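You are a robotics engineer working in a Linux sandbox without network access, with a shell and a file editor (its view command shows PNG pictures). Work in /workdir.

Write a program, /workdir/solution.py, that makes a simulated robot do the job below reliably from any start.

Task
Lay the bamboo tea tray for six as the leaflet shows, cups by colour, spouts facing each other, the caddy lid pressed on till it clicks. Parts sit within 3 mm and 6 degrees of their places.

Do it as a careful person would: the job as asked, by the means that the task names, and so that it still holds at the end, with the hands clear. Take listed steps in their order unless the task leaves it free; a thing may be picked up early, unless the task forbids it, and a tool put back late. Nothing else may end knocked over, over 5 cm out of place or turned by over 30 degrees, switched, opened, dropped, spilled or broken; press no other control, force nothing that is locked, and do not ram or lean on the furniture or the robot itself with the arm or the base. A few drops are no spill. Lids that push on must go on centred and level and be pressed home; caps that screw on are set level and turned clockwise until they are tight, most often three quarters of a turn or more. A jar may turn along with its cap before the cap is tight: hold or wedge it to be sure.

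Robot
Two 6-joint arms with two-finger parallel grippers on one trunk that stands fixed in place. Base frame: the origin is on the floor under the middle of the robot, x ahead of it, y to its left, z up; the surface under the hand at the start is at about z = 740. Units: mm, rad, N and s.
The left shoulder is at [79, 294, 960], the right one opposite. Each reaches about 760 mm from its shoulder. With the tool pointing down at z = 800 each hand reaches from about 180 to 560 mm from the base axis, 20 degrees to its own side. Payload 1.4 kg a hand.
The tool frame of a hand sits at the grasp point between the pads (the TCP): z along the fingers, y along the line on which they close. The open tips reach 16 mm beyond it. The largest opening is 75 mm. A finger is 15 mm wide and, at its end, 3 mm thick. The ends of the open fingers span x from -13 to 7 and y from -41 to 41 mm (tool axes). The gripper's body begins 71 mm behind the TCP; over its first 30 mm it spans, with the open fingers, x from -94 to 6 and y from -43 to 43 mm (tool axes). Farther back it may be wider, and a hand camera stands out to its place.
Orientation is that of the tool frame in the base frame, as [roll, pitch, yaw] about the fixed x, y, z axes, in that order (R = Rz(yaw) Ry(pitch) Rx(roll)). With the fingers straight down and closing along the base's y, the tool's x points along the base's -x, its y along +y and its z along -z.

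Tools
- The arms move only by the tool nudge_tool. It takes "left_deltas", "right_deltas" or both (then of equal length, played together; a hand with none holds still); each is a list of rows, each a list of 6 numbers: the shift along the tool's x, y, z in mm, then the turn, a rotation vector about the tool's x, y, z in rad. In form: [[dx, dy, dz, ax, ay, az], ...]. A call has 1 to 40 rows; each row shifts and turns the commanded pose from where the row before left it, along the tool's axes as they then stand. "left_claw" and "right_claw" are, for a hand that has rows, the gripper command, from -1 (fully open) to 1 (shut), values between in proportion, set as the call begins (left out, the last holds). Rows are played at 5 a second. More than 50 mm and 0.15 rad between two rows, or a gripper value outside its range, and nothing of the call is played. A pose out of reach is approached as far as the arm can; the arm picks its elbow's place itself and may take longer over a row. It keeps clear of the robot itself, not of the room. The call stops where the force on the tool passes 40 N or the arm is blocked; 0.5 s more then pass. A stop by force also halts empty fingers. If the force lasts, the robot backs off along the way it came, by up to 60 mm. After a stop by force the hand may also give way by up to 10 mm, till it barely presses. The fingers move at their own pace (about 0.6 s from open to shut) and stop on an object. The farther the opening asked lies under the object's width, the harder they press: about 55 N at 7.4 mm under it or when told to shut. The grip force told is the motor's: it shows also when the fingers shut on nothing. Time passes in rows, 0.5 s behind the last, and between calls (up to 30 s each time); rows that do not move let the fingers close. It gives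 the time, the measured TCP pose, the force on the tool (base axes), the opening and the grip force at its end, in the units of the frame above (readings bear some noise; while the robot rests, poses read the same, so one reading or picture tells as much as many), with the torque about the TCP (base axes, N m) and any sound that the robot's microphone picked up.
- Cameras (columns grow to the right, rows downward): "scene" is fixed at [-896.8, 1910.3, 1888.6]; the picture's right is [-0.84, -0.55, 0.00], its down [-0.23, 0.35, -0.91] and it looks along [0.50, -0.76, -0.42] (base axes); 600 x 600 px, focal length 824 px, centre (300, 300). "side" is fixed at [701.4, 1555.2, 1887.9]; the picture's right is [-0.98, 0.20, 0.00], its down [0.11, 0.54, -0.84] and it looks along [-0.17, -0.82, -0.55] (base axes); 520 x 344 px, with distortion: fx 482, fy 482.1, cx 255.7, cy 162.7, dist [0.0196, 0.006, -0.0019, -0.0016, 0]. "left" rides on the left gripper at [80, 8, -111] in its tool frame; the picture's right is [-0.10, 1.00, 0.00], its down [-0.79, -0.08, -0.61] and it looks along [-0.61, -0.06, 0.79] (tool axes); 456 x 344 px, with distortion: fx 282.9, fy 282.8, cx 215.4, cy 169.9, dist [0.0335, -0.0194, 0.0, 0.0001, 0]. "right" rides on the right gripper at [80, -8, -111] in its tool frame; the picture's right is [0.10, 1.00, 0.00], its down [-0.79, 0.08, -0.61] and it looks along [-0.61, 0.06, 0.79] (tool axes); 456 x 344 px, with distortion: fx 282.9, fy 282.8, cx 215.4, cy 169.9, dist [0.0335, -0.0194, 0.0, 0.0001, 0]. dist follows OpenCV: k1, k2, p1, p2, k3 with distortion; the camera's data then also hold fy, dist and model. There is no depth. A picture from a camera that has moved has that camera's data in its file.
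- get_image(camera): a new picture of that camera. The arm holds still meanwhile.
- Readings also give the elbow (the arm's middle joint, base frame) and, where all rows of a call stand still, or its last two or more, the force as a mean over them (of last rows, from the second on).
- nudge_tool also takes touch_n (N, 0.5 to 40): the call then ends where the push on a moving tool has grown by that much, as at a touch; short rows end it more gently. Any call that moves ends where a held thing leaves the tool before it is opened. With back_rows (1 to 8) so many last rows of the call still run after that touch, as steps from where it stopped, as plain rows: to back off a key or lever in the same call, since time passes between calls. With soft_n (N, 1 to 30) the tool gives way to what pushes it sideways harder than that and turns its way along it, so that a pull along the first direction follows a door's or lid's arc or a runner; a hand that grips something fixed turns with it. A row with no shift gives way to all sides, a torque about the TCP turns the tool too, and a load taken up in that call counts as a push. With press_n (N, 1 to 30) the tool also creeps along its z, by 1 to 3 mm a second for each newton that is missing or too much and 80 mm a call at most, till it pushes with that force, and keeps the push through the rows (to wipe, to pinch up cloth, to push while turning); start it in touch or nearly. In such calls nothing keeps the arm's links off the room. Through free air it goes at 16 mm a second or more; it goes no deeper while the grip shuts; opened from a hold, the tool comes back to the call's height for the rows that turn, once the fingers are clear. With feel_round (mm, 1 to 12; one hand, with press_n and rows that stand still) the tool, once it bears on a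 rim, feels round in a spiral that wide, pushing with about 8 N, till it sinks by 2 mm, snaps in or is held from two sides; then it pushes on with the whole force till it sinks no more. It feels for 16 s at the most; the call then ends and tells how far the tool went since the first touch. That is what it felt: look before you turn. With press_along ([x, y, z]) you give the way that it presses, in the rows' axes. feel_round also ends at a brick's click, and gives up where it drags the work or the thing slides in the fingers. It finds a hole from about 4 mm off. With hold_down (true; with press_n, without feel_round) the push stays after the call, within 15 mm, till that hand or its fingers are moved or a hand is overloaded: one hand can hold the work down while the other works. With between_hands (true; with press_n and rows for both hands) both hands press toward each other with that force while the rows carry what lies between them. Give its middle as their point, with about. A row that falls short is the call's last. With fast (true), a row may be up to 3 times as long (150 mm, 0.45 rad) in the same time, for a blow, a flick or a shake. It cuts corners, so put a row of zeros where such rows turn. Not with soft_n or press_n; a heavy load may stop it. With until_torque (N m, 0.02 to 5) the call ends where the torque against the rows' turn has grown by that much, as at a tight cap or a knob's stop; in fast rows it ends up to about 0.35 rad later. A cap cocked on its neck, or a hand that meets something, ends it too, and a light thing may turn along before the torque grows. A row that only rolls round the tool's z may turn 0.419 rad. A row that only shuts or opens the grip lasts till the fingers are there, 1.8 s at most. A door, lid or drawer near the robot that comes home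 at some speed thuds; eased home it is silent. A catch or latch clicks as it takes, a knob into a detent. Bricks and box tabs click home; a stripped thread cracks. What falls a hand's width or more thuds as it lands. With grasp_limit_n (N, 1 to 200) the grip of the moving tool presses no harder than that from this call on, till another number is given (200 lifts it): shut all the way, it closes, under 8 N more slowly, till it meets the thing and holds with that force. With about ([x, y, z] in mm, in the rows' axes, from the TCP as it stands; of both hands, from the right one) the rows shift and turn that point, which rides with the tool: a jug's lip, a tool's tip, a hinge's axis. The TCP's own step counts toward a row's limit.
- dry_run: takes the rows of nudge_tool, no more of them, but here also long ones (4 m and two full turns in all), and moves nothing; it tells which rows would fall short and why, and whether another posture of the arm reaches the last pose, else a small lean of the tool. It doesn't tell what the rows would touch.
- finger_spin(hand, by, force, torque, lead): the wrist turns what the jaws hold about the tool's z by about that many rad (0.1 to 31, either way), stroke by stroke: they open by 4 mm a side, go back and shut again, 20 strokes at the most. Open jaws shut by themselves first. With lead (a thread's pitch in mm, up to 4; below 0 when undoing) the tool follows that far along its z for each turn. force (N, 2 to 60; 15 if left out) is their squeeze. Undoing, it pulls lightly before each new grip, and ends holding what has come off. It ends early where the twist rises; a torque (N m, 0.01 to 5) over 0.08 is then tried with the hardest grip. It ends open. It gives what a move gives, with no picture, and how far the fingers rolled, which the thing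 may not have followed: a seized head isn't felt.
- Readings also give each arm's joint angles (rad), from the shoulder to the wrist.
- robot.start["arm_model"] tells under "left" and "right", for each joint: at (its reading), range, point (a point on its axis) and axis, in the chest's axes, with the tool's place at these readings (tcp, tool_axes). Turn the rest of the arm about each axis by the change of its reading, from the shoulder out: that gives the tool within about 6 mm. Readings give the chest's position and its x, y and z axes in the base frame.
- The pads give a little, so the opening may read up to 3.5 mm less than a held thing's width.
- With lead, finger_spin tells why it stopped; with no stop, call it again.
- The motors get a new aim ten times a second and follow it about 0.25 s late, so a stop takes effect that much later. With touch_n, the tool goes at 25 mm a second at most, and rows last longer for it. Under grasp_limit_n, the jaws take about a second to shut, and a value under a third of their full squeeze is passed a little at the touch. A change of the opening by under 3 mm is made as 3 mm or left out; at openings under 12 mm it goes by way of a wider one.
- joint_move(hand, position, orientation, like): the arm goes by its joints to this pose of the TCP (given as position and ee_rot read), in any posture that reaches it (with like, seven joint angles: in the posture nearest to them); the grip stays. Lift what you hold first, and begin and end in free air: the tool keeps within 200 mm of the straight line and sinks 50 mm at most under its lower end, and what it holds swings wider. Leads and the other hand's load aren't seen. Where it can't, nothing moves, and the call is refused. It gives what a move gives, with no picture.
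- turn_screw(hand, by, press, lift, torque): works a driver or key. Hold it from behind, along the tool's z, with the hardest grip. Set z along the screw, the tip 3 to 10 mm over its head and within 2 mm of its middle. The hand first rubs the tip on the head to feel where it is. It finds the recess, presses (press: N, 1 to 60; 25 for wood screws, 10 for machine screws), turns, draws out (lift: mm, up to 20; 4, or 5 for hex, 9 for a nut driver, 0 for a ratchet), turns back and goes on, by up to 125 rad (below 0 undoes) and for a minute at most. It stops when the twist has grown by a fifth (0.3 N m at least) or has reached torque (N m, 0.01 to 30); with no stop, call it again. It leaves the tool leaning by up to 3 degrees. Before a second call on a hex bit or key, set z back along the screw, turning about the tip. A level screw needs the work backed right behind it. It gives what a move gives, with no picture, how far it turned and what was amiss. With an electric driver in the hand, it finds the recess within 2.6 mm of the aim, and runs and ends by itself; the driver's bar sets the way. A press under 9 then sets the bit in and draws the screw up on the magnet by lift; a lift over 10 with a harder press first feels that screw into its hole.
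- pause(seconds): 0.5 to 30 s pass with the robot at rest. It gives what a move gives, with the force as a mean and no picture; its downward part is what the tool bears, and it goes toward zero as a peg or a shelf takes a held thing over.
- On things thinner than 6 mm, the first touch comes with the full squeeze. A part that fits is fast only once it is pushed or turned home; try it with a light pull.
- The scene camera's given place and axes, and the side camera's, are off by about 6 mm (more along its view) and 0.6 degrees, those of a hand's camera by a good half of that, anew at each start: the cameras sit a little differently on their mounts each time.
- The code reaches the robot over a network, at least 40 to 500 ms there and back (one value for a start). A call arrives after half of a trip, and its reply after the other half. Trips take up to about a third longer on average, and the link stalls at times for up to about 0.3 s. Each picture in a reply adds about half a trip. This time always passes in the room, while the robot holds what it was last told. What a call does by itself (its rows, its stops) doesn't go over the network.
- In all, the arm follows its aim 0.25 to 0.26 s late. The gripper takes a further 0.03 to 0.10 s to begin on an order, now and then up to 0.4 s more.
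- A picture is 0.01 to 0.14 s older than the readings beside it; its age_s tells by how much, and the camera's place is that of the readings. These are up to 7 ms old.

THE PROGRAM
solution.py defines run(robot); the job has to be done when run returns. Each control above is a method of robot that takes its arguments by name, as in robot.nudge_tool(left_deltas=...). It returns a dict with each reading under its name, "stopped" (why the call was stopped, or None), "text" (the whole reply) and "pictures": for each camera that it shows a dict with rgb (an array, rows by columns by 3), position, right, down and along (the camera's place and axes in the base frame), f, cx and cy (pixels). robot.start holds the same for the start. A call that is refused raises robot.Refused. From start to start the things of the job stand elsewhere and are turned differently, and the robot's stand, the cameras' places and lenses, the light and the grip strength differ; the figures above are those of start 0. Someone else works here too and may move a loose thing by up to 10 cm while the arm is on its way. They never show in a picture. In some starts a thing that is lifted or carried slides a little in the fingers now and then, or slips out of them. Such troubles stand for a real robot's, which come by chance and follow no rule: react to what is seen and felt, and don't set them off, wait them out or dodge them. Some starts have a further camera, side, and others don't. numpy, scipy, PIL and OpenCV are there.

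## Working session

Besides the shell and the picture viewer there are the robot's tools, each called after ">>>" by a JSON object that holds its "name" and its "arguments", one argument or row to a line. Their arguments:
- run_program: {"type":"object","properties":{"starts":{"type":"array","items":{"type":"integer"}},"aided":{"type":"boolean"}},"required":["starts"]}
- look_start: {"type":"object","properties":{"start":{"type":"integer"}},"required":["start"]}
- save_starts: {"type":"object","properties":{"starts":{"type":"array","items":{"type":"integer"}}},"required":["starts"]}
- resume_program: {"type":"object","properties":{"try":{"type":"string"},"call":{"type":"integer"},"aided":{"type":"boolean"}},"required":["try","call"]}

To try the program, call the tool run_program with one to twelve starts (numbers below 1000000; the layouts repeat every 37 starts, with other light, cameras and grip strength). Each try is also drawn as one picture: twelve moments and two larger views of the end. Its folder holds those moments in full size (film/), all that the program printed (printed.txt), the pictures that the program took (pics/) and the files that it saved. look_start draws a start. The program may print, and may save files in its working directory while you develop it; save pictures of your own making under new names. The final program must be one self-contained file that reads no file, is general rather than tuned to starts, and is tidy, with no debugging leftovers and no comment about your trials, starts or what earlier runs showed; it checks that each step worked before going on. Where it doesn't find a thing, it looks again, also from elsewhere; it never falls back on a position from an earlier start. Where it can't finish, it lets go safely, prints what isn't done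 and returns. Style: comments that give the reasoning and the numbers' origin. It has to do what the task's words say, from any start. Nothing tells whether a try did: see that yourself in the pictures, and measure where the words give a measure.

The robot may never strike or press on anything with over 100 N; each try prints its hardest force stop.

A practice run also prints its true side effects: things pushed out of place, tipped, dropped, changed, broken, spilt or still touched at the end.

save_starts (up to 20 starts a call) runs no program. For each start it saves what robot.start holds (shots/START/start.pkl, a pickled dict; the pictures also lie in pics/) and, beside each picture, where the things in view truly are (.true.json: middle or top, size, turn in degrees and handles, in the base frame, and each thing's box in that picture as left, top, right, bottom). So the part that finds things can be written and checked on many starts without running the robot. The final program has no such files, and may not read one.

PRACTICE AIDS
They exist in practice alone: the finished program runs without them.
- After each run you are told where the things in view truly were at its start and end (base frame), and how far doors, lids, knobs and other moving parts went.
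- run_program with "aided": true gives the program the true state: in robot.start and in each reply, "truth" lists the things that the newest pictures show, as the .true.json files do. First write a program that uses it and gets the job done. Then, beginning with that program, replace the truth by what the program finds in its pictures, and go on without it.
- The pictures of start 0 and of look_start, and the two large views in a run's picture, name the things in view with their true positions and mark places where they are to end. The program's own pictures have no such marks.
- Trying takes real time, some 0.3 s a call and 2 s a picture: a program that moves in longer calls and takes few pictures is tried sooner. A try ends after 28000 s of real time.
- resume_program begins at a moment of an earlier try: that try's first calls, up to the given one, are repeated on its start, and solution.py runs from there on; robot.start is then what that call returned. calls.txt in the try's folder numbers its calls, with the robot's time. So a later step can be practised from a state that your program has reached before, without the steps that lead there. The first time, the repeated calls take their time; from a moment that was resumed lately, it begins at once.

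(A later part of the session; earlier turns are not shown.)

```bash
cd /workdir; cat src/80_handling.py src/90_job.py
```

```text
# ---------------------------------------------------------------------------
# Handling: taking a part, setting it down or into its seat, pressing the caddy's lid home.
# ---------------------------------------------------------------------------

SQUEEZE = 35  # N; ample for the heaviest part, and still gentle to the thin ones
OVERSHOOT = 2.0  # a part is lowered this much too far, which the soft arm turns into under 1 N
GENTLY, FIRMLY = 4.0, 11.0  # strides of lowering: to feel a touch, and to overcome the joints' or a seat's friction
HOP_HEIGHT = 4.5  # over a seat's mouth; the arm scatters by 1.2 mm in height
NEAR_ENOUGH = 2.1  # the task's 3 mm, less what a picture may err by and a part may shift as it is let go
FINGERTIPS = np.array([2.0, 0.0, 16.6])


class Seat:
    """Where a part belongs: a place on the tray, or a height in the part of the seat `under` it.

    The part goes in by `depth` and has `play` to each side."""

    def __init__(self, tray, name, place, depth, play, under=None, yaw=0.0):
        self.tray, self.name, self.rest, self.under = tray, name, upright(place, yaw), under
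        self.depth, self.play = depth, play
        self.part, self.tries = None, 0

    def base(self):
        return self.under and self.under.part

    def nominal(self):
        return (self.under.nominal() if self.under else self.tray.pose()) @ self.rest

    def pose(self):
        return self.base().pose() @ self.rest if self.base() else self.nominal()

    def askew(self, part):
        """By how much a part with a spout is turned from its direction."""
        return abs(yaw_of(inverse(self.nominal()) @ part.pose())) if part.shape.tubes else 0.0

    def takes(self, part, leniency=1.0):
        """Whether the part is down in this seat, within the task's 3 mm and 6 degrees."""
        there, place = part.pose(), self.pose()
        errors = [flat_distance(there, place) / 2.8, flat_distance(there, self.nominal()) / 2.7, lean_of(there) / 0.11,
                  abs(there[2, 3] - place[2, 3]) / min(self.depth / 2, 3.5), self.askew(part) / 0.09]
        return part.name == self.name and not part.hand and max(errors) < leniency

    def blocked_by(self, part):
        """Whether this part lies in the seat or too close to it."""
        place, columns = self.pose(), part.shape.columns(part.pose())
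        apart = np.hypot(*(columns[:, :2] - place[:2, 3]).T) - columns[:, 3] - KINDS[self.name].shape.radius
        return bool(((apart < 12) & (columns[:, 2] > place[2, 3])).any())

    def aim(self, misses, heading):
        """How far off the seat's middle, as the pictures show it, to aim the part's foot.

        At first toward the leaflet's place, so that errors don't add up in a stack, but 1.1 mm clear of the rim.
        After `misses`, at which the part met the rim, it is where the part is likeliest to enter:
        pictures err more along the camera's heading than across it."""
        if not misses:
            back = (self.nominal() - self.pose())[:3, 3] * [1, 1, 0]
            return back * np.clip((self.play - 1.1) / (np.linalg.norm(back) + 1e-9), 0, 1)
        errors = np.mgrid[-3:3.1:0.3, -3:3.1:0.3, :1].reshape(3, -1).T
        places = errors @ rot([0, 0, heading]).T

        def enters(offset, blur):
            return 1 / (1 + np.exp((np.hypot(*(places - offset).T[:2]) - self.play) / blur))

        odds = (1 + ((errors / [0.7, 0.4, 1]) ** 2).sum(1) / 4) ** -3
        for miss in misses:
            odds *= 1.02 - enters(miss, 0.15)
        return max(places, key=lambda place: odds @ enters(place, 0.3))


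class Handler(Watcher):
    """Moves single parts, and checks each step by feel or by sight."""

    def give_up(self, arm, part, reason):
        """A part in doubt is looked at closely, or else set down and taken anew."""
        self.room.mishaps.append((arm, arm.tool(), FAILED))
        part.doubted = True
        raise Trouble(reason)

    @contextlib.contextmanager
    def then_rising(self, arm):
        """However the work down there ends, the hand goes straight up from it, slowly at first."""
        try:
            yield
        finally:
            start = arm.aim()
            top = raised(arm, start, start[2, 3] + HOVER)
            self.went(arm, arm.steer([arm.reading_for(blend(start, top, share))
                                      for share in (0.05, 0.14, 0.3, 0.52, 0.78, 0.95, 1)]))

    def home_in(self, arm, point, place):
        """Bring a point of the tool frame to a place in free air, as the readings tell it."""
        for _ in range(4):
            self.went(arm, arm.hop(point, place))
            if np.linalg.norm((apply(arm.tool(), point) - place) / [1.5, 1.5, 4]) < 1:
                break

    def lower(self, arm, point, level, stride=GENTLY):
        """Lower a point of the tool frame to a level for as long as it follows; returns its height over that.

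        The force readings are too rough to tell a touch. The command gets at most
        `stride` ahead of the point instead, which presses with a third of a newton for each mm."""
        stride *= max(1, flat_distance(arm.tool(), pose(arm.base)) / 480) ** 2  # a stretched arm is softer
        height, lag = apply(arm.tool(), point)[2] - level, 0.0
        while height > 0.8 and lag < 0.68 * stride:
            drop = min(stride - lag, max(0.75 * height, min(height, 3)))
            self.went(arm, arm.step(point, -drop))
            sunk = height - (apply(arm.tool(), point)[2] - level)
            height, lag = height - sunk, drop - sunk + lag * (sunk < 0.7 * drop)
        return height

    def pick(self, part, move):
        arm, kind, planned = move.arm, KINDS[part.name], part.pose()
        pads = (kind.tips + 5) * UP
        self.travel(arm, raised(arm, move.grasp, move.grasp[2, 3] + hover_for(kind)), opening_for(kind))
        self.check(arm, part)
        shift = apply(part.pose(), pads) - apply(planned, pads)
        if np.linalg.norm(shift) > 6 or (part.shape.tubes and abs(yaw_of(inverse(planned) @ part.pose())) > 0.12):
            raise Trouble("the " + part.name + " has been moved")
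        grasp = shifted(move.grasp, shift)
        clear = part.shape.columns(part.pose())[:, 2].max() + 3 - apply(grasp, FINGERTIPS)[2]
        with self.then_rising(arm):
            self.home_in(arm, ORIGIN, grasp[:3, 3] + clear * UP)
            if self.lower(arm, ORIGIN, grasp[2, 3], FIRMLY) > 4:
                self.give_up(arm, part, "a finger has met something")
            arm.grip(0, grasp_limit_n=SQUEEZE)
            if abs(arm.width - kind.width) > 6:
                arm.grip(opening_for(kind))
                self.give_up(arm, part, "the fingers have missed the " + part.name)
            # Shutting has centred the part between the pads and laid it along them.
            tool, there = arm.tool(), part.pose()
            across, axis, middle = tool[:3, 1], there[:3, 2], apply(there, pads)
            there = about(middle, (axis @ across) * np.cross(across, axis)) @ there
            part.move(shifted(there, ((tool[:3, 3] - middle) @ across) * across), IN_HAND, hand=arm)
            arm.holds, part.false_alarms = part, 0
            for either in self.arms:
                either.clicked = False

    def approach(self, arm, tool, height):
        """Glide to a height above this pose, unless the way the part now sits in the fingers rules it out."""
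        part, above = arm.holds, shifted(tool, height * UP)
        columns = obstacles(self.room, part, part.pose(tool), with_tubes=False)
        if (not arm.reaches(tool, -0.04) or not arm.reaches(above, -0.04)
                or self.room.clearance(arm, shifted(tool, 2 * UP), arm.width, columns, low=True) < 0):
            raise Trouble("the " + part.name + " has shifted in the fingers")
        self.went(arm, arm.glide(above, 15))

    def let_go(self, arm):
        part, arm.holds = arm.holds, None
        self.room.settle(part, part.pose(), LET_GO)
        arm.grip(min(OPENING, arm.width + 12))

    def verify(self, arm, part, place, play):
        """Look whether a part stands at its place, and put it in doubt if not.

        One picture hardly tells how far off a slim part is, so the test is whether
        it shows the part at the place about as well as in the pose that fits best."""
        picture = self.look(arm, part)
        scene, lean = [thing for thing in self.room.things if thing is not part], 0.005 * part.shape.height / part.shape.radius
        standing = Thing(part.name, part.shape, upright(place, yaw_of(part.pose())), (play / 2, play / 2, 0.8, lean, lean, 0.03))
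        fit([picture], [standing], [standing.error], (6,) + FINE, scene)
        part.doubted = borne_out([picture], standing, scene) < max(PRESENT, 0.8 * borne_out([picture], part, scene))
        if not part.doubted:
            self.room.settle(part, standing.pose(), SEEN)

    def set_down(self, part, move):
        """Set the held part down on a free spot; by feel alone if it isn't clear how it sits in the fingers."""
        arm = move.arm
        self.travel(arm, shifted(holding(part, move.spot, move.heading, move.lean), APPROACH * UP))
        self.look(arm)
        if self.room.tray.doubted:
            raise Trouble("the tray is not where it was")
        tool, doubt = holding(part, move.spot, move.heading, move.lean), 20 * part.doubted
        self.approach(arm, tool, APPROACH + doubt)
        with self.then_rising(arm):
            if self.lower(arm, ORIGIN, tool[2, 3] + 3 + doubt, FIRMLY) > 4:
                self.give_up(arm, part, "something is in the way of the " + part.name)
            self.lower(arm, ORIGIN, tool[2, 3] - OVERSHOOT)
            self.let_go(arm)
        if move.lean or doubt:
            part.doubted = True
        else:
            self.verify(arm, part, [*part.pose()[:2, 3], move.spot[2, 3]], 6)
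            there = part.pose()
            part.doubted |= abs(there[2, 3] - move.spot[2, 3]) > 3
            self.room.settle(part, upright([*there[:2, 3], move.spot[2, 3]], yaw_of(there)), SEEN)

    def line_up(self, arm, seat, heading, aim):
        """Hop until a picture shows the held part straight and just over the seat's mouth."""
        part, held_up = arm.holds, 0
        for attempt in range(12):
            mouth, patience = shifted(seat.pose(), aim + seat.depth * UP), 1 + attempt / 8
            height = part.pose()[2, 3] - mouth[2, 3]
            straight = max(lean_of(part.pose()) / 0.025, seat.askew(part) / 0.035) < patience
            held_up = held_up + 1 if attempt and height > HOP_HEIGHT + 7 else 0
            if held_up == 2:
                self.lost += [(name, mouth[:3, 3]) for name in self.missing()]
                raise Trouble("something is in the way of the " + part.name)
            centred = flat_distance(part.pose(), mouth) < max(0.6, 0.45 * seat.play) + 0.1 * (attempt - 1)
            if attempt and straight and centred and not held_up:
                break
            if part.shape.tubes:
                heading = yaw_of(seat.nominal()) + heading_of(grip_on(part))
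            if not straight or height > APPROACH:
                self.approach(arm, holding(part, shifted(seat.pose(), aim), heading), seat.depth + APPROACH)
                self.check(arm, base=seat.base())
            self.went(arm, arm.hop(arm.foot(), seat.pose()[:3, 3] + aim + (seat.depth + HOP_HEIGHT) * UP))
            self.check(arm, base=seat.base())

    def insert(self, part, move, seat):
        """Lower the held part into its seat and let go; where it meets the rim, it is lifted and aimed anew."""
        arm, misses, drifts = move.arm, [], [ORIGIN]  # a stretched arm drifts aside on the way down, alike each time
        down = min(0.62 * seat.depth, 12)  # the fingertips may meet the rim before the part is all the way in
        spared = np.clip(seat.depth - 7.5, -OVERSHOOT, 2)  # a part that is well inside needn't be lowered all the way
        self.travel(arm, shifted(holding(part, seat.pose(), move.heading), (seat.depth + APPROACH) * UP))
        self.check(arm, base=seat.base())
        with self.then_rising(arm):
            for attempt in range(8):
                self.line_up(arm, seat, move.heading, seat.aim(misses, move.heading) - np.mean(drifts, axis=0))
                level, lined_up = seat.pose()[2, 3] + spared, (part.pose() - seat.pose())[:3, 3]
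                if down < self.lower(arm, arm.foot(), level) + spared < seat.depth - 0.7:
                    self.lower(arm, arm.foot(), level, FIRMLY)  # it has begun to enter, and only rubs
                self.check(arm, base=seat.base())
                offset = (part.pose() - seat.pose())[:3, 3]
                near = flat_distance(part.pose(), seat.nominal()) < NEAR_ENOUGH + 0.06 * attempt
                if arm.clicked or (offset[2] < down and near and seat.askew(part) < 0.06):
                    self.let_go(arm)
                    break
                # A foot that the rim has swung aside no longer tells where it came down.
                if lean_of(part.pose()) * (KINDS[part.name].tips + 5) < 2:
                    if down < offset[2] < seat.depth + 1.5:  # any higher, and it was only the joints' friction
                        misses.append(offset)
                    if not down < offset[2] < seat.depth - 0.7:  # there the seat's mouth has pushed it aside
                        drifts.append((offset - lined_up) * [1, 1, 0])
                self.went(arm, arm.step(arm.foot(), seat.depth + 10 - offset[2]))
            else:
                self.give_up(arm, part, "the " + part.name + " does not go into its seat")
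        self.verify(arm, part, seat.pose()[:3, 3], seat.play)
        part.doubted |= not seat.takes(part)

    def press(self, seat):
        """Push on the lid's middle with the shut fingertips, step by step harder; True if it has clicked."""
        lid = seat.part
        costs = {arm: grasp_costs(self.room, arm, lid, lid.pose()) for arm in self.arms}
        move = cheapest(best_move(arm, lid, cost, cost, lid.pose()) for arm, cost in costs.items())
        arm = move.arm

        def top(height):
            return apply(lid.pose(), lid.shape.height * UP) + height * UP

        self.travel(arm, pose(top(30), move.grasp[:3, :3]) @ pose(-FINGERTIPS), 0)
        self.check(arm, lid)
        with self.then_rising(arm):
            self.home_in(arm, FINGERTIPS, top(6))
            self.lower(arm, FINGERTIPS, top(-3)[2])
            for force in range(4, 33, 4):  # push fits take up to 30 N
                # The catch may take early, even while the lid is set on; a firm push after that brings it home.
                home = force >= 16 and any(either.clicked for either in self.arms)
                completed = arm.push(FINGERTIPS, force)
                if home or not completed:
                    break
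            if completed:
                arm.push(FINGERTIPS, force / 2)
                arm.push(FINGERTIPS, 0)
        lid.doubted = not any(either.clicked for either in self.arms)
        return not lid.doubted


# ---------------------------------------------------------------------------
# The job, in the leaflet's order.
# ---------------------------------------------------------------------------

LID_TRAVEL = 1.5  # the caddy's lid rests this much higher until it has clicked
TRIES = 14  # moves for the sake of one seat before it is passed over
SETBACKS = 40  # troubles in all before the job is given up


def leaflet_seats(tray):
    """The seats in the order of the steps. Heights, depths and plays follow from the parts' shapes."""
    seat, sunk = functools.partial(Seat, tray), Tray.DECK - Tray.FLOOR
    recesses = [(x, y, Tray.FLOOR) for x, y, _ in Tray.RECESSES]
    teapot = seat("teapot", recesses[0], sunk, 2.2)
    infuser = seat("infuser", 19.5 * UP, 42.4, 2.0, teapot)
    teapot_lid = seat("teapot lid", 38 * UP, 6.3, 2.1, infuser)
    pitcher = seat("pitcher", recesses[1], sunk, 1.9, yaw=math.pi)  # its spout faces the teapot's
    strainer = seat("strainer", 49 * UP, 9, 2.0, pitcher)
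    caddy = seat("caddy", recesses[2], sunk, 1.45)
    caddy_lid = seat("caddy lid", (54 + LID_TRAVEL) * UP, 9.8 - LID_TRAVEL, 1.0, caddy)
    brush = seat("brush", (*Tray.HOLDER, Tray.FLOOR), 21.1, 0.85)
    stands = [seat("stand", recess, sunk, 1.75) for recess in recesses[3:]]
    colours = "green", "white", "blue", "blue", "green", "white"  # the middle row, then the near one, from the left
    cups = [seat(colour + " cup", 11.2 * UP, 4.8, 2.3, stand) for colour, stand in zip(colours, stands)]
    return [teapot, infuser, teapot_lid, pitcher, strainer, caddy, caddy_lid, brush, *stands, *cups]


class Job(Handler):
    def __init__(self, robot):
        super().__init__(robot)
        self.seats, self.clicked, self.setbacks = [], False, 0

    def loose_parts(self):
        """The parts that are not in a seat yet; the brush's stand is no part of the set and stays where it is."""
        seated = [seat.part for seat in self.seats]
        return [thing for thing in self.room.things[2:] if thing not in seated and thing.name != "brush stand"]

    def pick_costs(self, part):
        """For each arm, the costs of taking the part; one that is held stays in that grasp."""
        if part.hand:
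            costs = np.full((len(TILTS), len(HEADINGS)), np.inf)
            costs[:, np.cos(HEADINGS - heading_of(grip_on(part))).argmax()] = 0
            return {part.hand: costs}
        return {arm: grasp_costs(self.room, arm, part, part.pose()) for arm in self.arms}

    def put_costs(self, seat):
        """For each arm, the costs of holding a part in the seat; stretched beyond 500 mm it steers less finely."""
        part, place = Thing(seat.name, KINDS[seat.name].shape), seat.pose()
        return {arm: grasp_costs(self.room, arm, part, place, seat.depth)
                + (max(0, flat_distance(place, pose(arm.base)) - 500) / 60 / seat.play) ** 2 for arm in self.arms}

    def choose(self, seat):
        """A part for this seat, such that the other seats of its kind can be served too; None if there is none."""
        parts = [part for part in self.loose_parts() if part.name == seat.name]
        parts = [part for part in parts if part.tray] or parts
        if len(parts) < 2:
            return next(iter(parts), None)
        others = [other for other in self.seats if other.name == seat.name and not other.part and other is not seat]
        seats, costs = [seat] + others[:len(parts) - 1], {}
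        puts = {one: self.put_costs(one) for one in seats}
        for part in parts:
            picks = self.pick_costs(part) if lean_of(part.pose()) < FALLEN else {}
            for one in seats:
                move = cheapest(best_move(arm, part, cost, puts[one][arm], one.pose()) for arm, cost in picks.items())
                costs[part, one] = min(move.cost, 2 * AWKWARD) * (1.01 if one is seat else 1)  # the awkward ones last
        return min(itertools.permutations(parts, len(seats)), key=lambda order: sum(map(costs.get, zip(order, seats))))[0]

    def plan(self, part, seat=None):
        """The next move for bringing a part to a seat, or only out of the way; its cost is infinite if there is none."""
        room = self.room
        if not part.hand and lean_of(part.pose()) > FALLEN:
            return righting_move(room, self.arms, part, part.pose())
        picks, puts, move = self.pick_costs(part), self.put_costs(seat) if seat else {}, Move(np.inf)
        if seat and not part.doubted:
            direct = {part.hand: held_costs(room, part, seat.pose(), seat.depth)} if part.hand else puts
            move = cheapest(best_move(arm, part, cost, direct[arm], seat.pose()) for arm, cost in picks.items())
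        if move.cost > AWKWARD:
            spots = free_spots(room, part, on_deck=bool(seat))
            for lean in leans_for(part.shape) if part.hand and move.cost == np.inf else [0.0]:
                move = cheapest([move, laying_move(room, self.arms, part, spots, lean) if abs(lean) == ON_SIDE
                                 else by_way_of_spot(room, part, spots, picks, puts, lean)])
                if move.cost < np.inf:
                    break
        return Move(np.inf) if seat and not part.hand and move.cost > DEAD_END else move

    def serve(self, seat):
        """Make one move for this seat's sake; False if there is none to make."""
        loose = self.loose_parts()
        blockers = [part for part in loose if not part.hand and seat.blocked_by(part)]
        part = next((part for part in loose if part.hand), None)
        if not part:
            part = blockers[0] if blockers else self.choose(seat)
            if not part:
                return seat.name in self.missing() and self.search(seat.name)
            # Whatever lies on it comes off first.
            part = max((other for other in loose if overlap(other, part)),
                       key=lambda other: apply(other.pose(), other.shape.middle)[2])
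        move = self.plan(part, seat if part.name == seat.name and set(blockers) <= {part} else None)
        if move.cost == np.inf:
            return False
        if not part.hand:
            self.pick(part, move)
        if move.spot is not None:
            self.set_down(part, move)
        elif move.heading is not None:
            self.insert(part, move, seat)
        return True

    def take_stock(self):
        """Clear up all doubts, and note which seats are filled."""
        self.clear_doubts()
        for seat in self.seats:
            supported = seat.base() or not seat.under
            if seat.part and not (supported and seat.part in self.room.things and seat.takes(seat.part, 1.25)):
                seat.part = None
                self.clicked &= seat.name != "caddy lid"
            for part in self.loose_parts() if supported and not seat.part else []:
                if seat.takes(part):
                    seat.part, there = part, part.pose()
                    self.room.settle(part, shifted(there, (seat.pose() - there)[2, 3] * UP), SEEN)

    def undone(self):
        return [seat for seat in self.seats if not seat.part or (seat.name == "caddy lid" and not self.clicked)]

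    def work(self):
        """Fill the seats in their order, looking and planning anew after anything that goes wrong."""
        for seat in self.seats:
            seat.tries = 0
        while self.setbacks < SETBACKS:
            try:
                self.take_stock()
                seats = [seat for seat in self.undone() if seat.tries < TRIES and (seat.base() or not seat.under)]
                if not seats:
                    return
                seat = seats[0]
                seat.tries += 1
                if seat.part and not any(arm.holds for arm in self.arms):
                    self.close_caddy(seat)
                elif not self.serve(seat):
                    seat.tries = TRIES
            except Trouble as trouble:
                self.setbacks += 1
                print(f"Trying again, as {trouble}.")

    def close_caddy(self, seat):
        seat.tries += 3
        self.clicked = self.press(seat)
        if self.clicked:
            self.room.settle(seat.part, shifted(seat.part.pose(), -LID_TRAVEL * UP), SEEN)

    def empty_hands(self):
        """Set down what a hand still holds: on a free spot, or failing that on whatever is under it."""
        for arm in self.arms:
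            for _ in range(3):
                with contextlib.suppress(Trouble):
                    if arm.holds and (move := self.plan(arm.holds)).cost < np.inf:
                        self.set_down(arm.holds, move)
            if arm.holds:
                with contextlib.suppress(Trouble), self.then_rising(arm):
                    arm.holds.doubted = True
                    self.lower(arm, arm.foot(), TABLE - OVERSHOOT, 8)
                    self.let_go(arm)

    def inspect(self):
        """Look the tray over, quarter by quarter."""
        for x, y in ((-80, 70), (-60, -60), (60, -60), (80, 70)):
            self.views_of(apply(self.room.tray.pose(), [x, y, 45]), CLOSE)
        self.take_stock()

    def do(self):
        if not any(self.survey() for _ in range(3)):
            print("Not done: the tray was not found.")
            return
        self.seats = leaflet_seats(self.room.tray)
        for _ in range(3):
            self.work()
            self.empty_hands()
            with contextlib.suppress(Trouble):
                self.inspect()
            if not self.undone():
                break
        for arm in self.arms:
            with contextlib.suppress(Trouble):
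                self.drive(arm, arm.park)
        undone = ["the click of the " * bool(seat.part) + seat.name for seat in self.undone()]
        print("Not done: " + ", ".join(undone) + "." if undone else "The tray is laid.")


def run(robot):
    Job(robot).do()
```

```bash
cd /workdir; cat src/55_finding.py; cat src/35_parts.py
```

```text
# ---------------------------------------------------------------------------
# Finding parts: blobs of their colour are tried against their outline.
# ---------------------------------------------------------------------------

# Spreads of poses: of the tray and of a part as last seen, of a part known only to stand on a level
# surface, of one in the fingers or seen lying, of one just let go, and of one that may have fallen.
TRAY_SEEN = (1.5, 1.5, 0.1, 0.0005, 0.0005, 0.005)
SEEN = (1.5, 1.5, 0.3, 0.003, 0.003, 0.03)
ON_TABLE = (10, 10, 0.3, 0.003, 0.003, 0.2)
IN_HAND = LYING = (2, 2, 2, 0.03, 0.03, 0.05)
LET_GO = (3, 3, 3, 0.06, 0.06, 0.1)
ANY_WAY = (8, 8, 8, 0.2, 0.2, 0.2)
# The share of its outline that a picture bears out is above 0.5 for a thing that is there and below 0.3 if not.
SURE, PRESENT, ABSENT = 0.7, 0.42, 0.33


def borne_out(pictures, thing, scene):
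    found, total = support(pictures, thing, scene)
    return found / max(total, 15)


def refit(pictures, thing, scene, spread, guesses, reaches=COARSE[1:], slacks=()):
    """Fit a thing by itself from several first guesses, and keep the result if the pictures bear it out.

    The guesses are moves in its own frame, the likeliest first; a later one has to fit clearly better."""
    rest, error, best = thing.rest, thing.error, (-np.inf, 0, None, [])
    for guess in guesses:
        thing.put(rest @ small(error.value) @ guess, spread)
        for slack in slacks:
            slack.value = slack.mean.copy()
        fit(pictures, [thing], [thing.error, *slacks], reaches, scene)
        found, total = support(pictures, thing, scene)
        if merit(found, total) > best[0] + 0.04 * total:
            best = (merit(found, total), found / max(total, 15), thing.rest @ small(thing.error.value),
                    [slack.value for slack in slacks])
        if best[1] > SURE:
            break
    thing.rest, thing.error = (best[2], Unknown(error.spread)) if best[1] > PRESENT else (rest, error)
    for slack, value in zip(slacks, best[3]):
        slack.value = value if best[1] > PRESENT else slack.mean.copy()
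    return best[1] > PRESENT


def refit_held(picture, part, scene):
    """A held part may have slid down in the fingers, or swung about their pads."""
    across, pads = inverse(part.rest)[:3, 1], (KINDS[part.name].tips + 5) * UP
    slides = [pose(rise * UP) for rise in (0, -3, 3, -6, 6, -10, -15)]
    swings = [about(pads, sign * turn * across) for turn in (0.12, 0.25, 0.4, 0.55) for sign in (1, -1)]
    return refit([picture], part, scene, IN_HAND, slides + swings, COARSE[2:])


def tint_map(pictures, colour, xs, ys, height, room=None):
    """Over a level grid: the weighted sum of the pictures' likeness to a colour, and the sum of weights.

    Given the room, only what is seen against its table counts: leaflet and wall share colours with the parts."""
    tinted, weight = 0.0, 0.0
    for picture in pictures:
        pixels, visible, distance = picture.from_above(xs, ys, height)
        if room:
            eye, grid = picture.camera()[:3, 3], np.stack(np.broadcast_arrays(xs[:, None], ys, height), -1)
            visible &= room.inland(eye + (grid - eye) * (eye[2] - TABLE) / (eye[2] - height)) > 12
        share = visible * (300 / np.maximum(distance, 200)) ** 3
        tinted, weight = tinted + share * picture.tint(colour, pixels), weight + share
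    return tinted, weight


def blobs(pictures, colour, discs, area, floor, room=None):
    """Places in the area (x from, x to, y from, y to) over which these discs (height, radius) show the colour.

    They come with a score up to 1, the best first."""
    pitch, score = 3.0, 0.0
    xs, ys = np.arange(*area[:2], pitch, np.float32), np.arange(*area[2:], pitch, np.float32)
    for height, radius in discs:
        tinted, weight = tint_map(pictures, colour, xs, ys, floor + height, room)
        out = np.hypot(*np.mgrid[-15:16, -15:16]) * pitch / radius
        for region, sign in ((out < 0.9, 1), ((out > 1.15) & (out < 1.5), -1)):
            region = region / region.sum()
            score += sign * cv2.filter2D(tinted, -1, region) / (cv2.filter2D(weight, -1, region) + 0.03)
    score /= len(discs)
    peaks = np.argwhere((score == cv2.dilate(score, np.ones((9, 9)))) & (score > 0.15))
    peaks = sorted(peaks, key=lambda peak: -score[tuple(peak)])
    return [(score[row, column], upright([xs[row], ys[column], floor])) for row, column in peaks]


def tinted_share(pictures, thing, points_in, scene):
    """The mean likeness to the thing's colour over its visible points, as chosen by `points_in(picture)`."""
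    tinted, count = 0.0, 0
    for picture in pictures:
        tool = picture.tool()
        seen = apply(inverse(picture.camera()) @ thing.pose(tool), points_in(picture))
        seen = seen[picture.shows(picture.project(seen)) & (seen[:, 2] > 30)]
        seen = seen[picture.unhidden(seen, [other for other in scene if other is not thing], tool)]
        if len(seen):
            tinted += picture.tint(KINDS[thing.name].colour, picture.project(seen)).sum()
            count += len(seen)
    return tinted / max(count, 1)


def turn_to_fit(pictures, thing, scene, spread=ON_TABLE):
    """Turn a pot or pitcher about its axis until handle and spout lie on its colour and edges."""
    start, trials = thing.rest @ small(thing.error.value), []
    beads = thing.shape.beads[:, [0, 0, 1]] * [1, 0, 1]
    for yaw in np.arange(0, 2 * math.pi, 0.1):
        thing.put(start @ upright(ORIGIN, yaw), spread)
        trials.append((tinted_share(pictures, thing, lambda _: beads, scene), yaw))
    peaks = [trial for i, trial in enumerate(trials) if trial[0] >= max(trials[i - 1], trials[(i + 1) % len(trials)])[0]]
    fits = []
    for _, yaw in sorted(peaks, reverse=True)[:3]:
        thing.put(start @ upright(ORIGIN, yaw), spread)
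        fit(pictures, [thing], [thing.error], FINE, scene)
        fits.append((merit(*support(pictures, thing, scene)), thing.rest @ small(thing.error.value)))
    thing.put(max(fits, key=lambda one: one[0])[1], spread)


def coloured_middle(kind):
    return UP * min(np.mean(kind.discs, axis=0)[0], kind.shape.height / 2)


def colour_share(pictures, thing, scene, scale=0.7):
    """How much of the area just inside the thing's outline has its colour, or just outside with a scale over 1."""
    middle = coloured_middle(KINDS[thing.name])
    return tinted_share(pictures, thing, lambda picture: middle + scale * (picture.outline(thing)[0] - middle), scene)


def best_views(pictures, thing, scene, count=4):
    """The nearest pictures that show the thing."""
    place = thing.pose()[:3, 3]
    pictures = sorted(pictures, key=lambda picture: np.linalg.norm(picture.camera()[:3, 3] - place))
    return list(itertools.islice((picture for picture in pictures if len(picture.outline(thing, scene)[0]) >= 12), count))


def try_out(pictures, name, guess, scene):
    """Fit a part of this kind near the guess; returns it and the pictures that show it best."""
    thing = Thing(name, KINDS[name].shape, guess, ON_TABLE)
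    pictures = best_views(pictures, thing, scene)
    if thing.shape.tubes:
        # Handle and spout pull a blob aside, and would mislead the fit while their direction is unknown.
        body, fits = Thing(name, thing.shape.plain()), []
        for shift in np.vstack([np.zeros(3), 8 * circle(4)]):
            body.put(shifted(guess, shift), ON_TABLE)
            fit(pictures, [body], [body.error], COARSE[2:], scene)
            fits.append((merit(*support(pictures, body, scene)), body.pose()))
        score, thing.rest = max(fits, key=lambda one: one[0])
        if score > 0:
            turn_to_fit(pictures, thing, scene)
    else:
        fit(pictures, [thing], [thing.error], COARSE[2:], scene)
    thing.put(thing.pose(), ON_TABLE)
    return thing, pictures


def overlap(a, b):
    return flat_distance(a.pose(), b.pose()) < 0.8 * (a.shape.radius + b.shape.radius)


def find_parts(pictures, wanted, room):
    """Parts of the wanted kinds (name: how many) that stand on the table and are not yet known.

    Guesses are taken in the order of their merit, and each edge in a picture counts for one thing only."""
    scene, standing = room.things, room.standing()
    trials, parts = [], []
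    for name, count in wanted.items():
        guesses = [guess for _, guess in blobs(pictures, KINDS[name].colour, KINDS[name].discs, room.area(), TABLE)
                   if room.bears(guess) and all(flat_distance(guess, thing.pose()) > 25 for thing in standing)]
        # Other kinds of the same colour take up some of the best places.
        rivals = sum(kind.count for other, kind in KINDS.items() if other != name and kind.colour == KINDS[name].colour)
        trials += [try_out(pictures, name, guess, scene) for guess in guesses[:count + rivals + 2]]
    unclaimed = {picture: np.ones(picture.free.shape, np.float32) for picture in pictures}

    def claim(thing):
        for picture in pictures:
            pixels, shares = picture.bears_out(thing, scene + parts)
            for column, row in pixels[shares > 0.3].round().astype(int).tolist():
                cv2.circle(unclaimed[picture], (column, row), 3, 0, -1)

    def worth(thing, views):
        found = total = 0
        for picture in views:
            pixels, shares = picture.bears_out(thing, scene + parts)
            if len(shares):
                found += shares @ picture.colours(pixels[None], unclaimed[picture]).ravel().clip(0, 1)
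                total += len(shares)
        return merit(found * min(1.0, colour_share(views, thing, scene + parts) / 0.4), total)

    for thing in standing:
        claim(thing)
    queue = [(worth(*trial), trial) for trial in trials]
    while queue:
        queue.sort(key=lambda entry: entry[0])
        _, (thing, views) = queue.pop()
        if (sum(part.name == thing.name for part in parts) == wanted[thing.name]
                or any(overlap(thing, other) for other in standing + parts)):
            continue
        score = worth(thing, views)
        if queue and 4 < score < queue[-1][0]:
            queue.append((score, (thing, views)))
        elif score > 4:
            parts.append(thing)
            claim(thing)
    return parts


def sightings(pictures, name, room, area):
    """Points at any height where the pictures show this kind's colour and no known thing accounts for it.

    They come with a score up to 1, the best first."""
    kind, found = KINDS[name], []
    discs = [(0, np.mean(kind.discs, axis=0)[1])]
    for height in (8, 20, 32, 45, 60, 75):
        for score, place in blobs(pictures, kind.colour, discs, area, TABLE + height, room):
            for thing in room.standing():
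                columns = thing.shape.columns(thing.pose())
                if (np.hypot(*(columns[:, :2] - place[:2, 3]).T) < columns[:, 3] + discs[0][1] / 2).any():
                    # A part may have come to rest on another, but seldom does.
                    score *= 0 if (KINDS[thing.name].colour if thing.name in KINDS else "walnut") == kind.colour else 0.6
            if score > 0.15 and room.inland(place[:3, 3]) > -5:
                found.append((score, place[:3, 3]))
    best = []
    for score, point in sorted(found, key=lambda one: -one[0]):
        if all(np.linalg.norm((point - other)[:2]) > 30 for _, other in best):
            best.append((score, point))
    return best


def resting_poses(kind, point, room):
    """Poses in which a part may have come to rest with its coloured middle at this point, or straight under it."""
    floor = room.floor_under(point)
    poses = [pose(point, rot([0, 0, 2 * math.pi * step / steps]) @ rot([0, lean, 0])) @ pose(-coloured_middle(kind))
             for lean, steps in ((0, 1), (1.5, 24), (0.3, 6), (0.8, 12), (math.pi, 1), (2.3, 12)) for step in range(steps)]
    on_floor = [shifted(there, (floor - kind.shape.plain().lowest(there)) * UP) for there in poses]
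    return on_floor + poses if room.top_under(point, kind.shape.radius) > floor else on_floor


def slid_onto_colour(pictures, kind, there):
    """Slide a pose level to where the part's colour best fills its outline and ends there.

    Returns that contrast and the pose. This finds a part from much farther off than its edges do."""
    shifts, ways = np.mgrid[-24:25:3, -24:25:3, :1].reshape(3, -1).T, circle(24)
    middle, sums = coloured_middle(kind), np.zeros((2, 2, len(shifts)))
    body = np.vstack([r * ways + z * UP for r, z in kind.shape.profile if z < 2 * middle[2] + 1])
    for picture in pictures:
        view = inverse(picture.camera())
        corners = picture.project(apply(view @ there, body)) - picture.project(apply(view @ there, middle))
        # In each direction the outline lies at the nearest of the lines that touch it from outside.
        border = ways[:, :2] * ((corners @ ways.T[:2]).max(0) / np.maximum(ways @ ways.T, 0.01)).min(1)[:, None]
        centres = picture.project(apply(view, apply(there, middle) + shifts))
        for side, scales in enumerate(((0.5, 0.85), (1.15, 1.4))):
            pixels = centres[:, None] + np.vstack([scale * border for scale in scales])
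            seen = picture.shows(pixels)
            sums[side] += (seen * picture.tint(kind.colour, pixels)).sum(1), seen.sum(1)
    inside, outside = sums[:, 0] / (sums[:, 1] + 10)
    return (inside - outside).max(), shifted(there, shifts[(inside - outside).argmax()])


def plausible(pictures, name, there):
    """The tray's dark rim can pass for the brush's handle, but it has no gold ferrule."""
    axis = apply(there, np.outer(np.arange(31, 53, 3), UP))  # seen from above, the ferrule hides the axis below it
    views = ((picture, picture.project(apply(inverse(picture.camera()), axis))) for picture in pictures)
    return name != "brush" or any((one.shows(pixels) * one.tint("gold", pixels)).max() > 0.5 for one, pixels in views)


def locate(pictures, thing, room):
    """Fit a part to pictures from several sides: where it was thought to be, or else in any pose near that.

    Returns the evidence for it: the share of its outline that is borne out, and more if its colour ends there."""
    kind, scene, slacks, there = KINDS[thing.name], room.things, [picture.slack for picture in pictures], thing.pose()
    for slack in slacks:  # where few known things are in view, the pictures are a little at odds
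        slack.mean, slack.spread = slack.value.copy(), np.array([1e-4] * 6 + [1.2, 1.2, 0.8])
    refit(pictures, thing, scene, LET_GO, [pose()], COARSE[2:], slacks)
    if borne_out(pictures, thing, scene) < 0.6 or not plausible(pictures, thing.name, thing.pose()):
        # Handle and spout would mislead the fit while their direction is unknown.
        body = Thing(thing.name, kind.shape.plain(), thing.pose())
        guesses = [thing.pose(), slid_onto_colour(pictures, kind, there)[1]]
        guesses += [shifted(there, -drop * UP) for drop in (5, 10, 20, 40)
                    if kind.shape.lowest(there) - drop > room.floor_under(there[:3, 3]) - 10]
        x, y, _ = apply(there, coloured_middle(kind))
        for _, point in sightings(pictures, thing.name, room, (x - 130, x + 130, y - 130, y + 130))[:3]:
            slid = [slid_onto_colour(pictures, kind, guess) for guess in resting_poses(kind, point, room)]
            # The caddy's lid has the same outline either way up, and is likelier to be upright.
            slid.sort(key=lambda one: 0.03 * lean_of(one[1]) - one[0])
            guesses += [guess for _, guess in slid if plausible(pictures, thing.name, guess)][:12]
        guesses = [inverse(body.pose()) @ guess for guess in guesses if plausible(pictures, thing.name, guess)]
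        if not refit(pictures, body, scene, ANY_WAY, guesses, COARSE, slacks):
            return 0.0
        # A fit that is nearly right may still have caught a wrong edge here and there.
        middle = coloured_middle(kind)
        refit(pictures, body, scene, LET_GO, [pose()] + [pose(rise * UP) for rise in (5, -5)]
              + [about(middle, 0.25 * way) for way in circle(4)], COARSE[2:], slacks)
        thing.move(body.pose(), LET_GO)
        if kind.shape.tubes:
            turn_to_fit(pictures, thing, scene, LET_GO)
    contrast = colour_share(pictures, thing, scene) - colour_share(pictures, thing, scene, 1.3)
    found, total = support(pictures, thing, scene)
    possible = room.holds_up(thing) and plausible(pictures, thing.name, thing.pose())
    return (found / max(total, 1) + 0.5 * max(contrast, 0)) * min(total / 50, 1) * possible


# ---------------------------------------------------------------------------
# The tea set. Its sizes were fitted to its edges in close pictures from all sides.
# ---------------------------------------------------------------------------

TEAPOT = Turned([(0, 0), (20.2, 0), (20.4, 5), (24.6, 9.2), (28.8, 17.1), (29.4, 28), (29.8, 40.9), (28.6, 52.8),
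                 (25, 61.9), (20.7, 61.3), (21, 54), (25, 35), (20, 10), (0, 8)], marks=[9],
                tubes=[[(-28.1, 49.7, 3.5), (-44.6, 52.4, 3.5), (-51.1, 49.5, 3.5), (-54, 42.9, 3.4),
                        (-53.8, 32.1, 3.3), (-49.7, 26, 3.4), (-44.1, 24, 3.4), (-29.1, 21.5, 3.4)],
                       [(30, 28.8, 6), (42.9, 38.1, 5), (49.8, 55.3, 3.5)]])
INFUSER = Turned([(0, 0), (18.7, 0), (19.5, 42), (24.4, 42.6), (24.5, 44.3), (18.5, 44.3), (18, 1), (0, 1)],
                 marks=[4, 5])
TEAPOT_LID = Turned([(0, 0), (15.8, 0), (15.9, 7.4), (24.9, 7.4), (24.9, 9.8), (17.1, 14), (4.5, 17.1), (4.5, 20.1),
                     (7.4, 22.1), (7.3, 28.1), (5, 30.7), (0, 31.1)])
PITCHER = Turned([(0, 0), (17.5, 0), (17.5, 6.1), (24.7, 9.8), (26.8, 16.3), (26.8, 38), (27.1, 58), (24, 58),
                  (24, 18), (0, 10)], marks=[7],
                 tubes=[[(-25, 48.8, 2.7), (-38.8, 49.9, 2.8), (-45.4, 46.6, 2.8), (-46.1, 35.9, 3.1),
                         (-44.6, 27.2, 3.1), (-38.2, 23.1, 2.7), (-26, 22.2, 2.7)],
                        [(25.9, 40.1, 3.9), (38.8, 55.4, 3.2)]])
STRAINER = Turned([(0, 0), (15.9, 0), (20.8, 4), (22.7, 9), (28.1, 9), (28.4, 18.3), (27.4, 18.3), (27.4, 10.1),
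                   (21.5, 10.1), (19.5, 4.1), (15, 1.1), (0, 1)], marks=[5])
CADDY = Turned([(0, 0), (21, 0), (21.8, 33.5), (21.7, 45.7), (21.7, 54), (19.2, 54), (19.1, 63.8), (18.4, 63.8),
                (18.4, 2), (0, 2)], marks=[2, 3, 7])
CADDY_LID = Turned([(0, 0), (22.7, 0), (23, 13.1), (20.9, 14.5), (0, 14.5)])
BRUSH = Turned([(0, 0), (7.7, 0), (7.7, 42.7), (8.1, 43), (8.1, 49.4), (7.6, 49.7), (10.6, 70.8), (7.7, 80.6),
                (3.4, 84.4), (0, 85.9)], marks=[3, 4])
BRUSH_STAND = Turned([(0, 0), (23.8, 0), (23.8, 4.3), (13.7, 4.3), (13.8, 21.2), (9.7, 21.2), (9.7, 5), (0, 5)])
HOLDER = Turned([(0, 0), (12.45, 0), (12.45, 15.3), (8.55, 15.3), (8.55, 0.5), (0, 0.5)], marks=[3])
STAND = Turned([(0, 0), (17, 0), (17, 7), (28, 7.2), (28, 15.15), (27.3, 16), (15.6, 16), (13.9, 14.6), (13.9, 11.2),
                (0, 11.2)], marks=[4, 7, 8])
CUP = Turned([(0, 0), (11.6, 0), (12.4, 7.4), (17.8, 11.2), (22.5, 14), (23.5, 32.1), (25, 35.6), (23.4, 36.9),
              (22.3, 36), (21, 16), (14, 11), (0, 10)])

# Colours against the table's, as logarithms: red over green, blue over green, brightness.
# Means and spreads over pictures in different light.
COLOURS = {
    "table": ((0.0, 0.0, -0.05), (0.025, 0.04, 0.3)),
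    "bamboo": ((0.08, -0.15, -0.1), (0.035, 0.07, 0.3)),
    "walnut": ((0.08, 0.06, -0.75), (0.05, 0.065, 0.25)),
    "clay": ((0.26, 0.04, -0.6), (0.07, 0.06, 0.45)),
    "grey": ((-0.14, 0.18, -0.2), (0.03, 0.05, 0.45)),
    "green": ((-0.43, -0.02, -0.5), (0.12, 0.08, 0.35)),
    "blue": ((-0.32, 0.55, -0.66), (0.14, 0.15, 0.35)),
    "red": ((0.72, 0.0, -0.9), (0.17, 0.1, 0.4)),
    "gold": ((0.08, -0.53, -0.35), (0.07, 0.13, 0.35)),
}

# discs: level cuts (height, radius) through the part that show its colour from any side.
# tips, width: how high above its foot the fingertips go, and how wide it is in the grip.
Kind = namedtuple("Kind", "shape colour count discs tips width")
KINDS = {
    "teapot": Kind(TEAPOT, "clay", 1, [(12, 26), (58, 25)], 28, 59.5),
    "infuser": Kind(INFUSER, "grey", 1, [(44, 24)], 38, 49),
    "teapot lid": Kind(TEAPOT_LID, "clay", 1, [(11, 25)], 19.5, 14.5),
    "pitcher": Kind(PITCHER, "grey", 1, [(12, 25), (57, 25)], 38, 54),
    "strainer": Kind(STRAINER, "grey", 1, [(15, 28)], 9.5, 56.5),
    "caddy": Kind(CADDY, "red", 1, [(2, 21), (63, 19)], 36, 43.5),
    "caddy lid": Kind(CADDY_LID, "gold", 1, [(8, 22)], 3.5, 45.5),
    "brush": Kind(BRUSH, "walnut", 1, [(21, 9)], 34, 18),
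    "brush stand": Kind(BRUSH_STAND, "walnut", 1, [(4, 23)], 8, 27.5),
    "stand": Kind(STAND, "walnut", 6, [(13, 28)], 8.2, 56),
    "green cup": Kind(CUP, "green", 2, [(14, 21), (35, 24)], 24, 50),
    "white cup": Kind(CUP, "grey", 2, [(14, 21), (35, 24)], 24, 50),
    "blue cup": Kind(CUP, "blue", 2, [(14, 21), (35, 24)], 24, 50),
}
```

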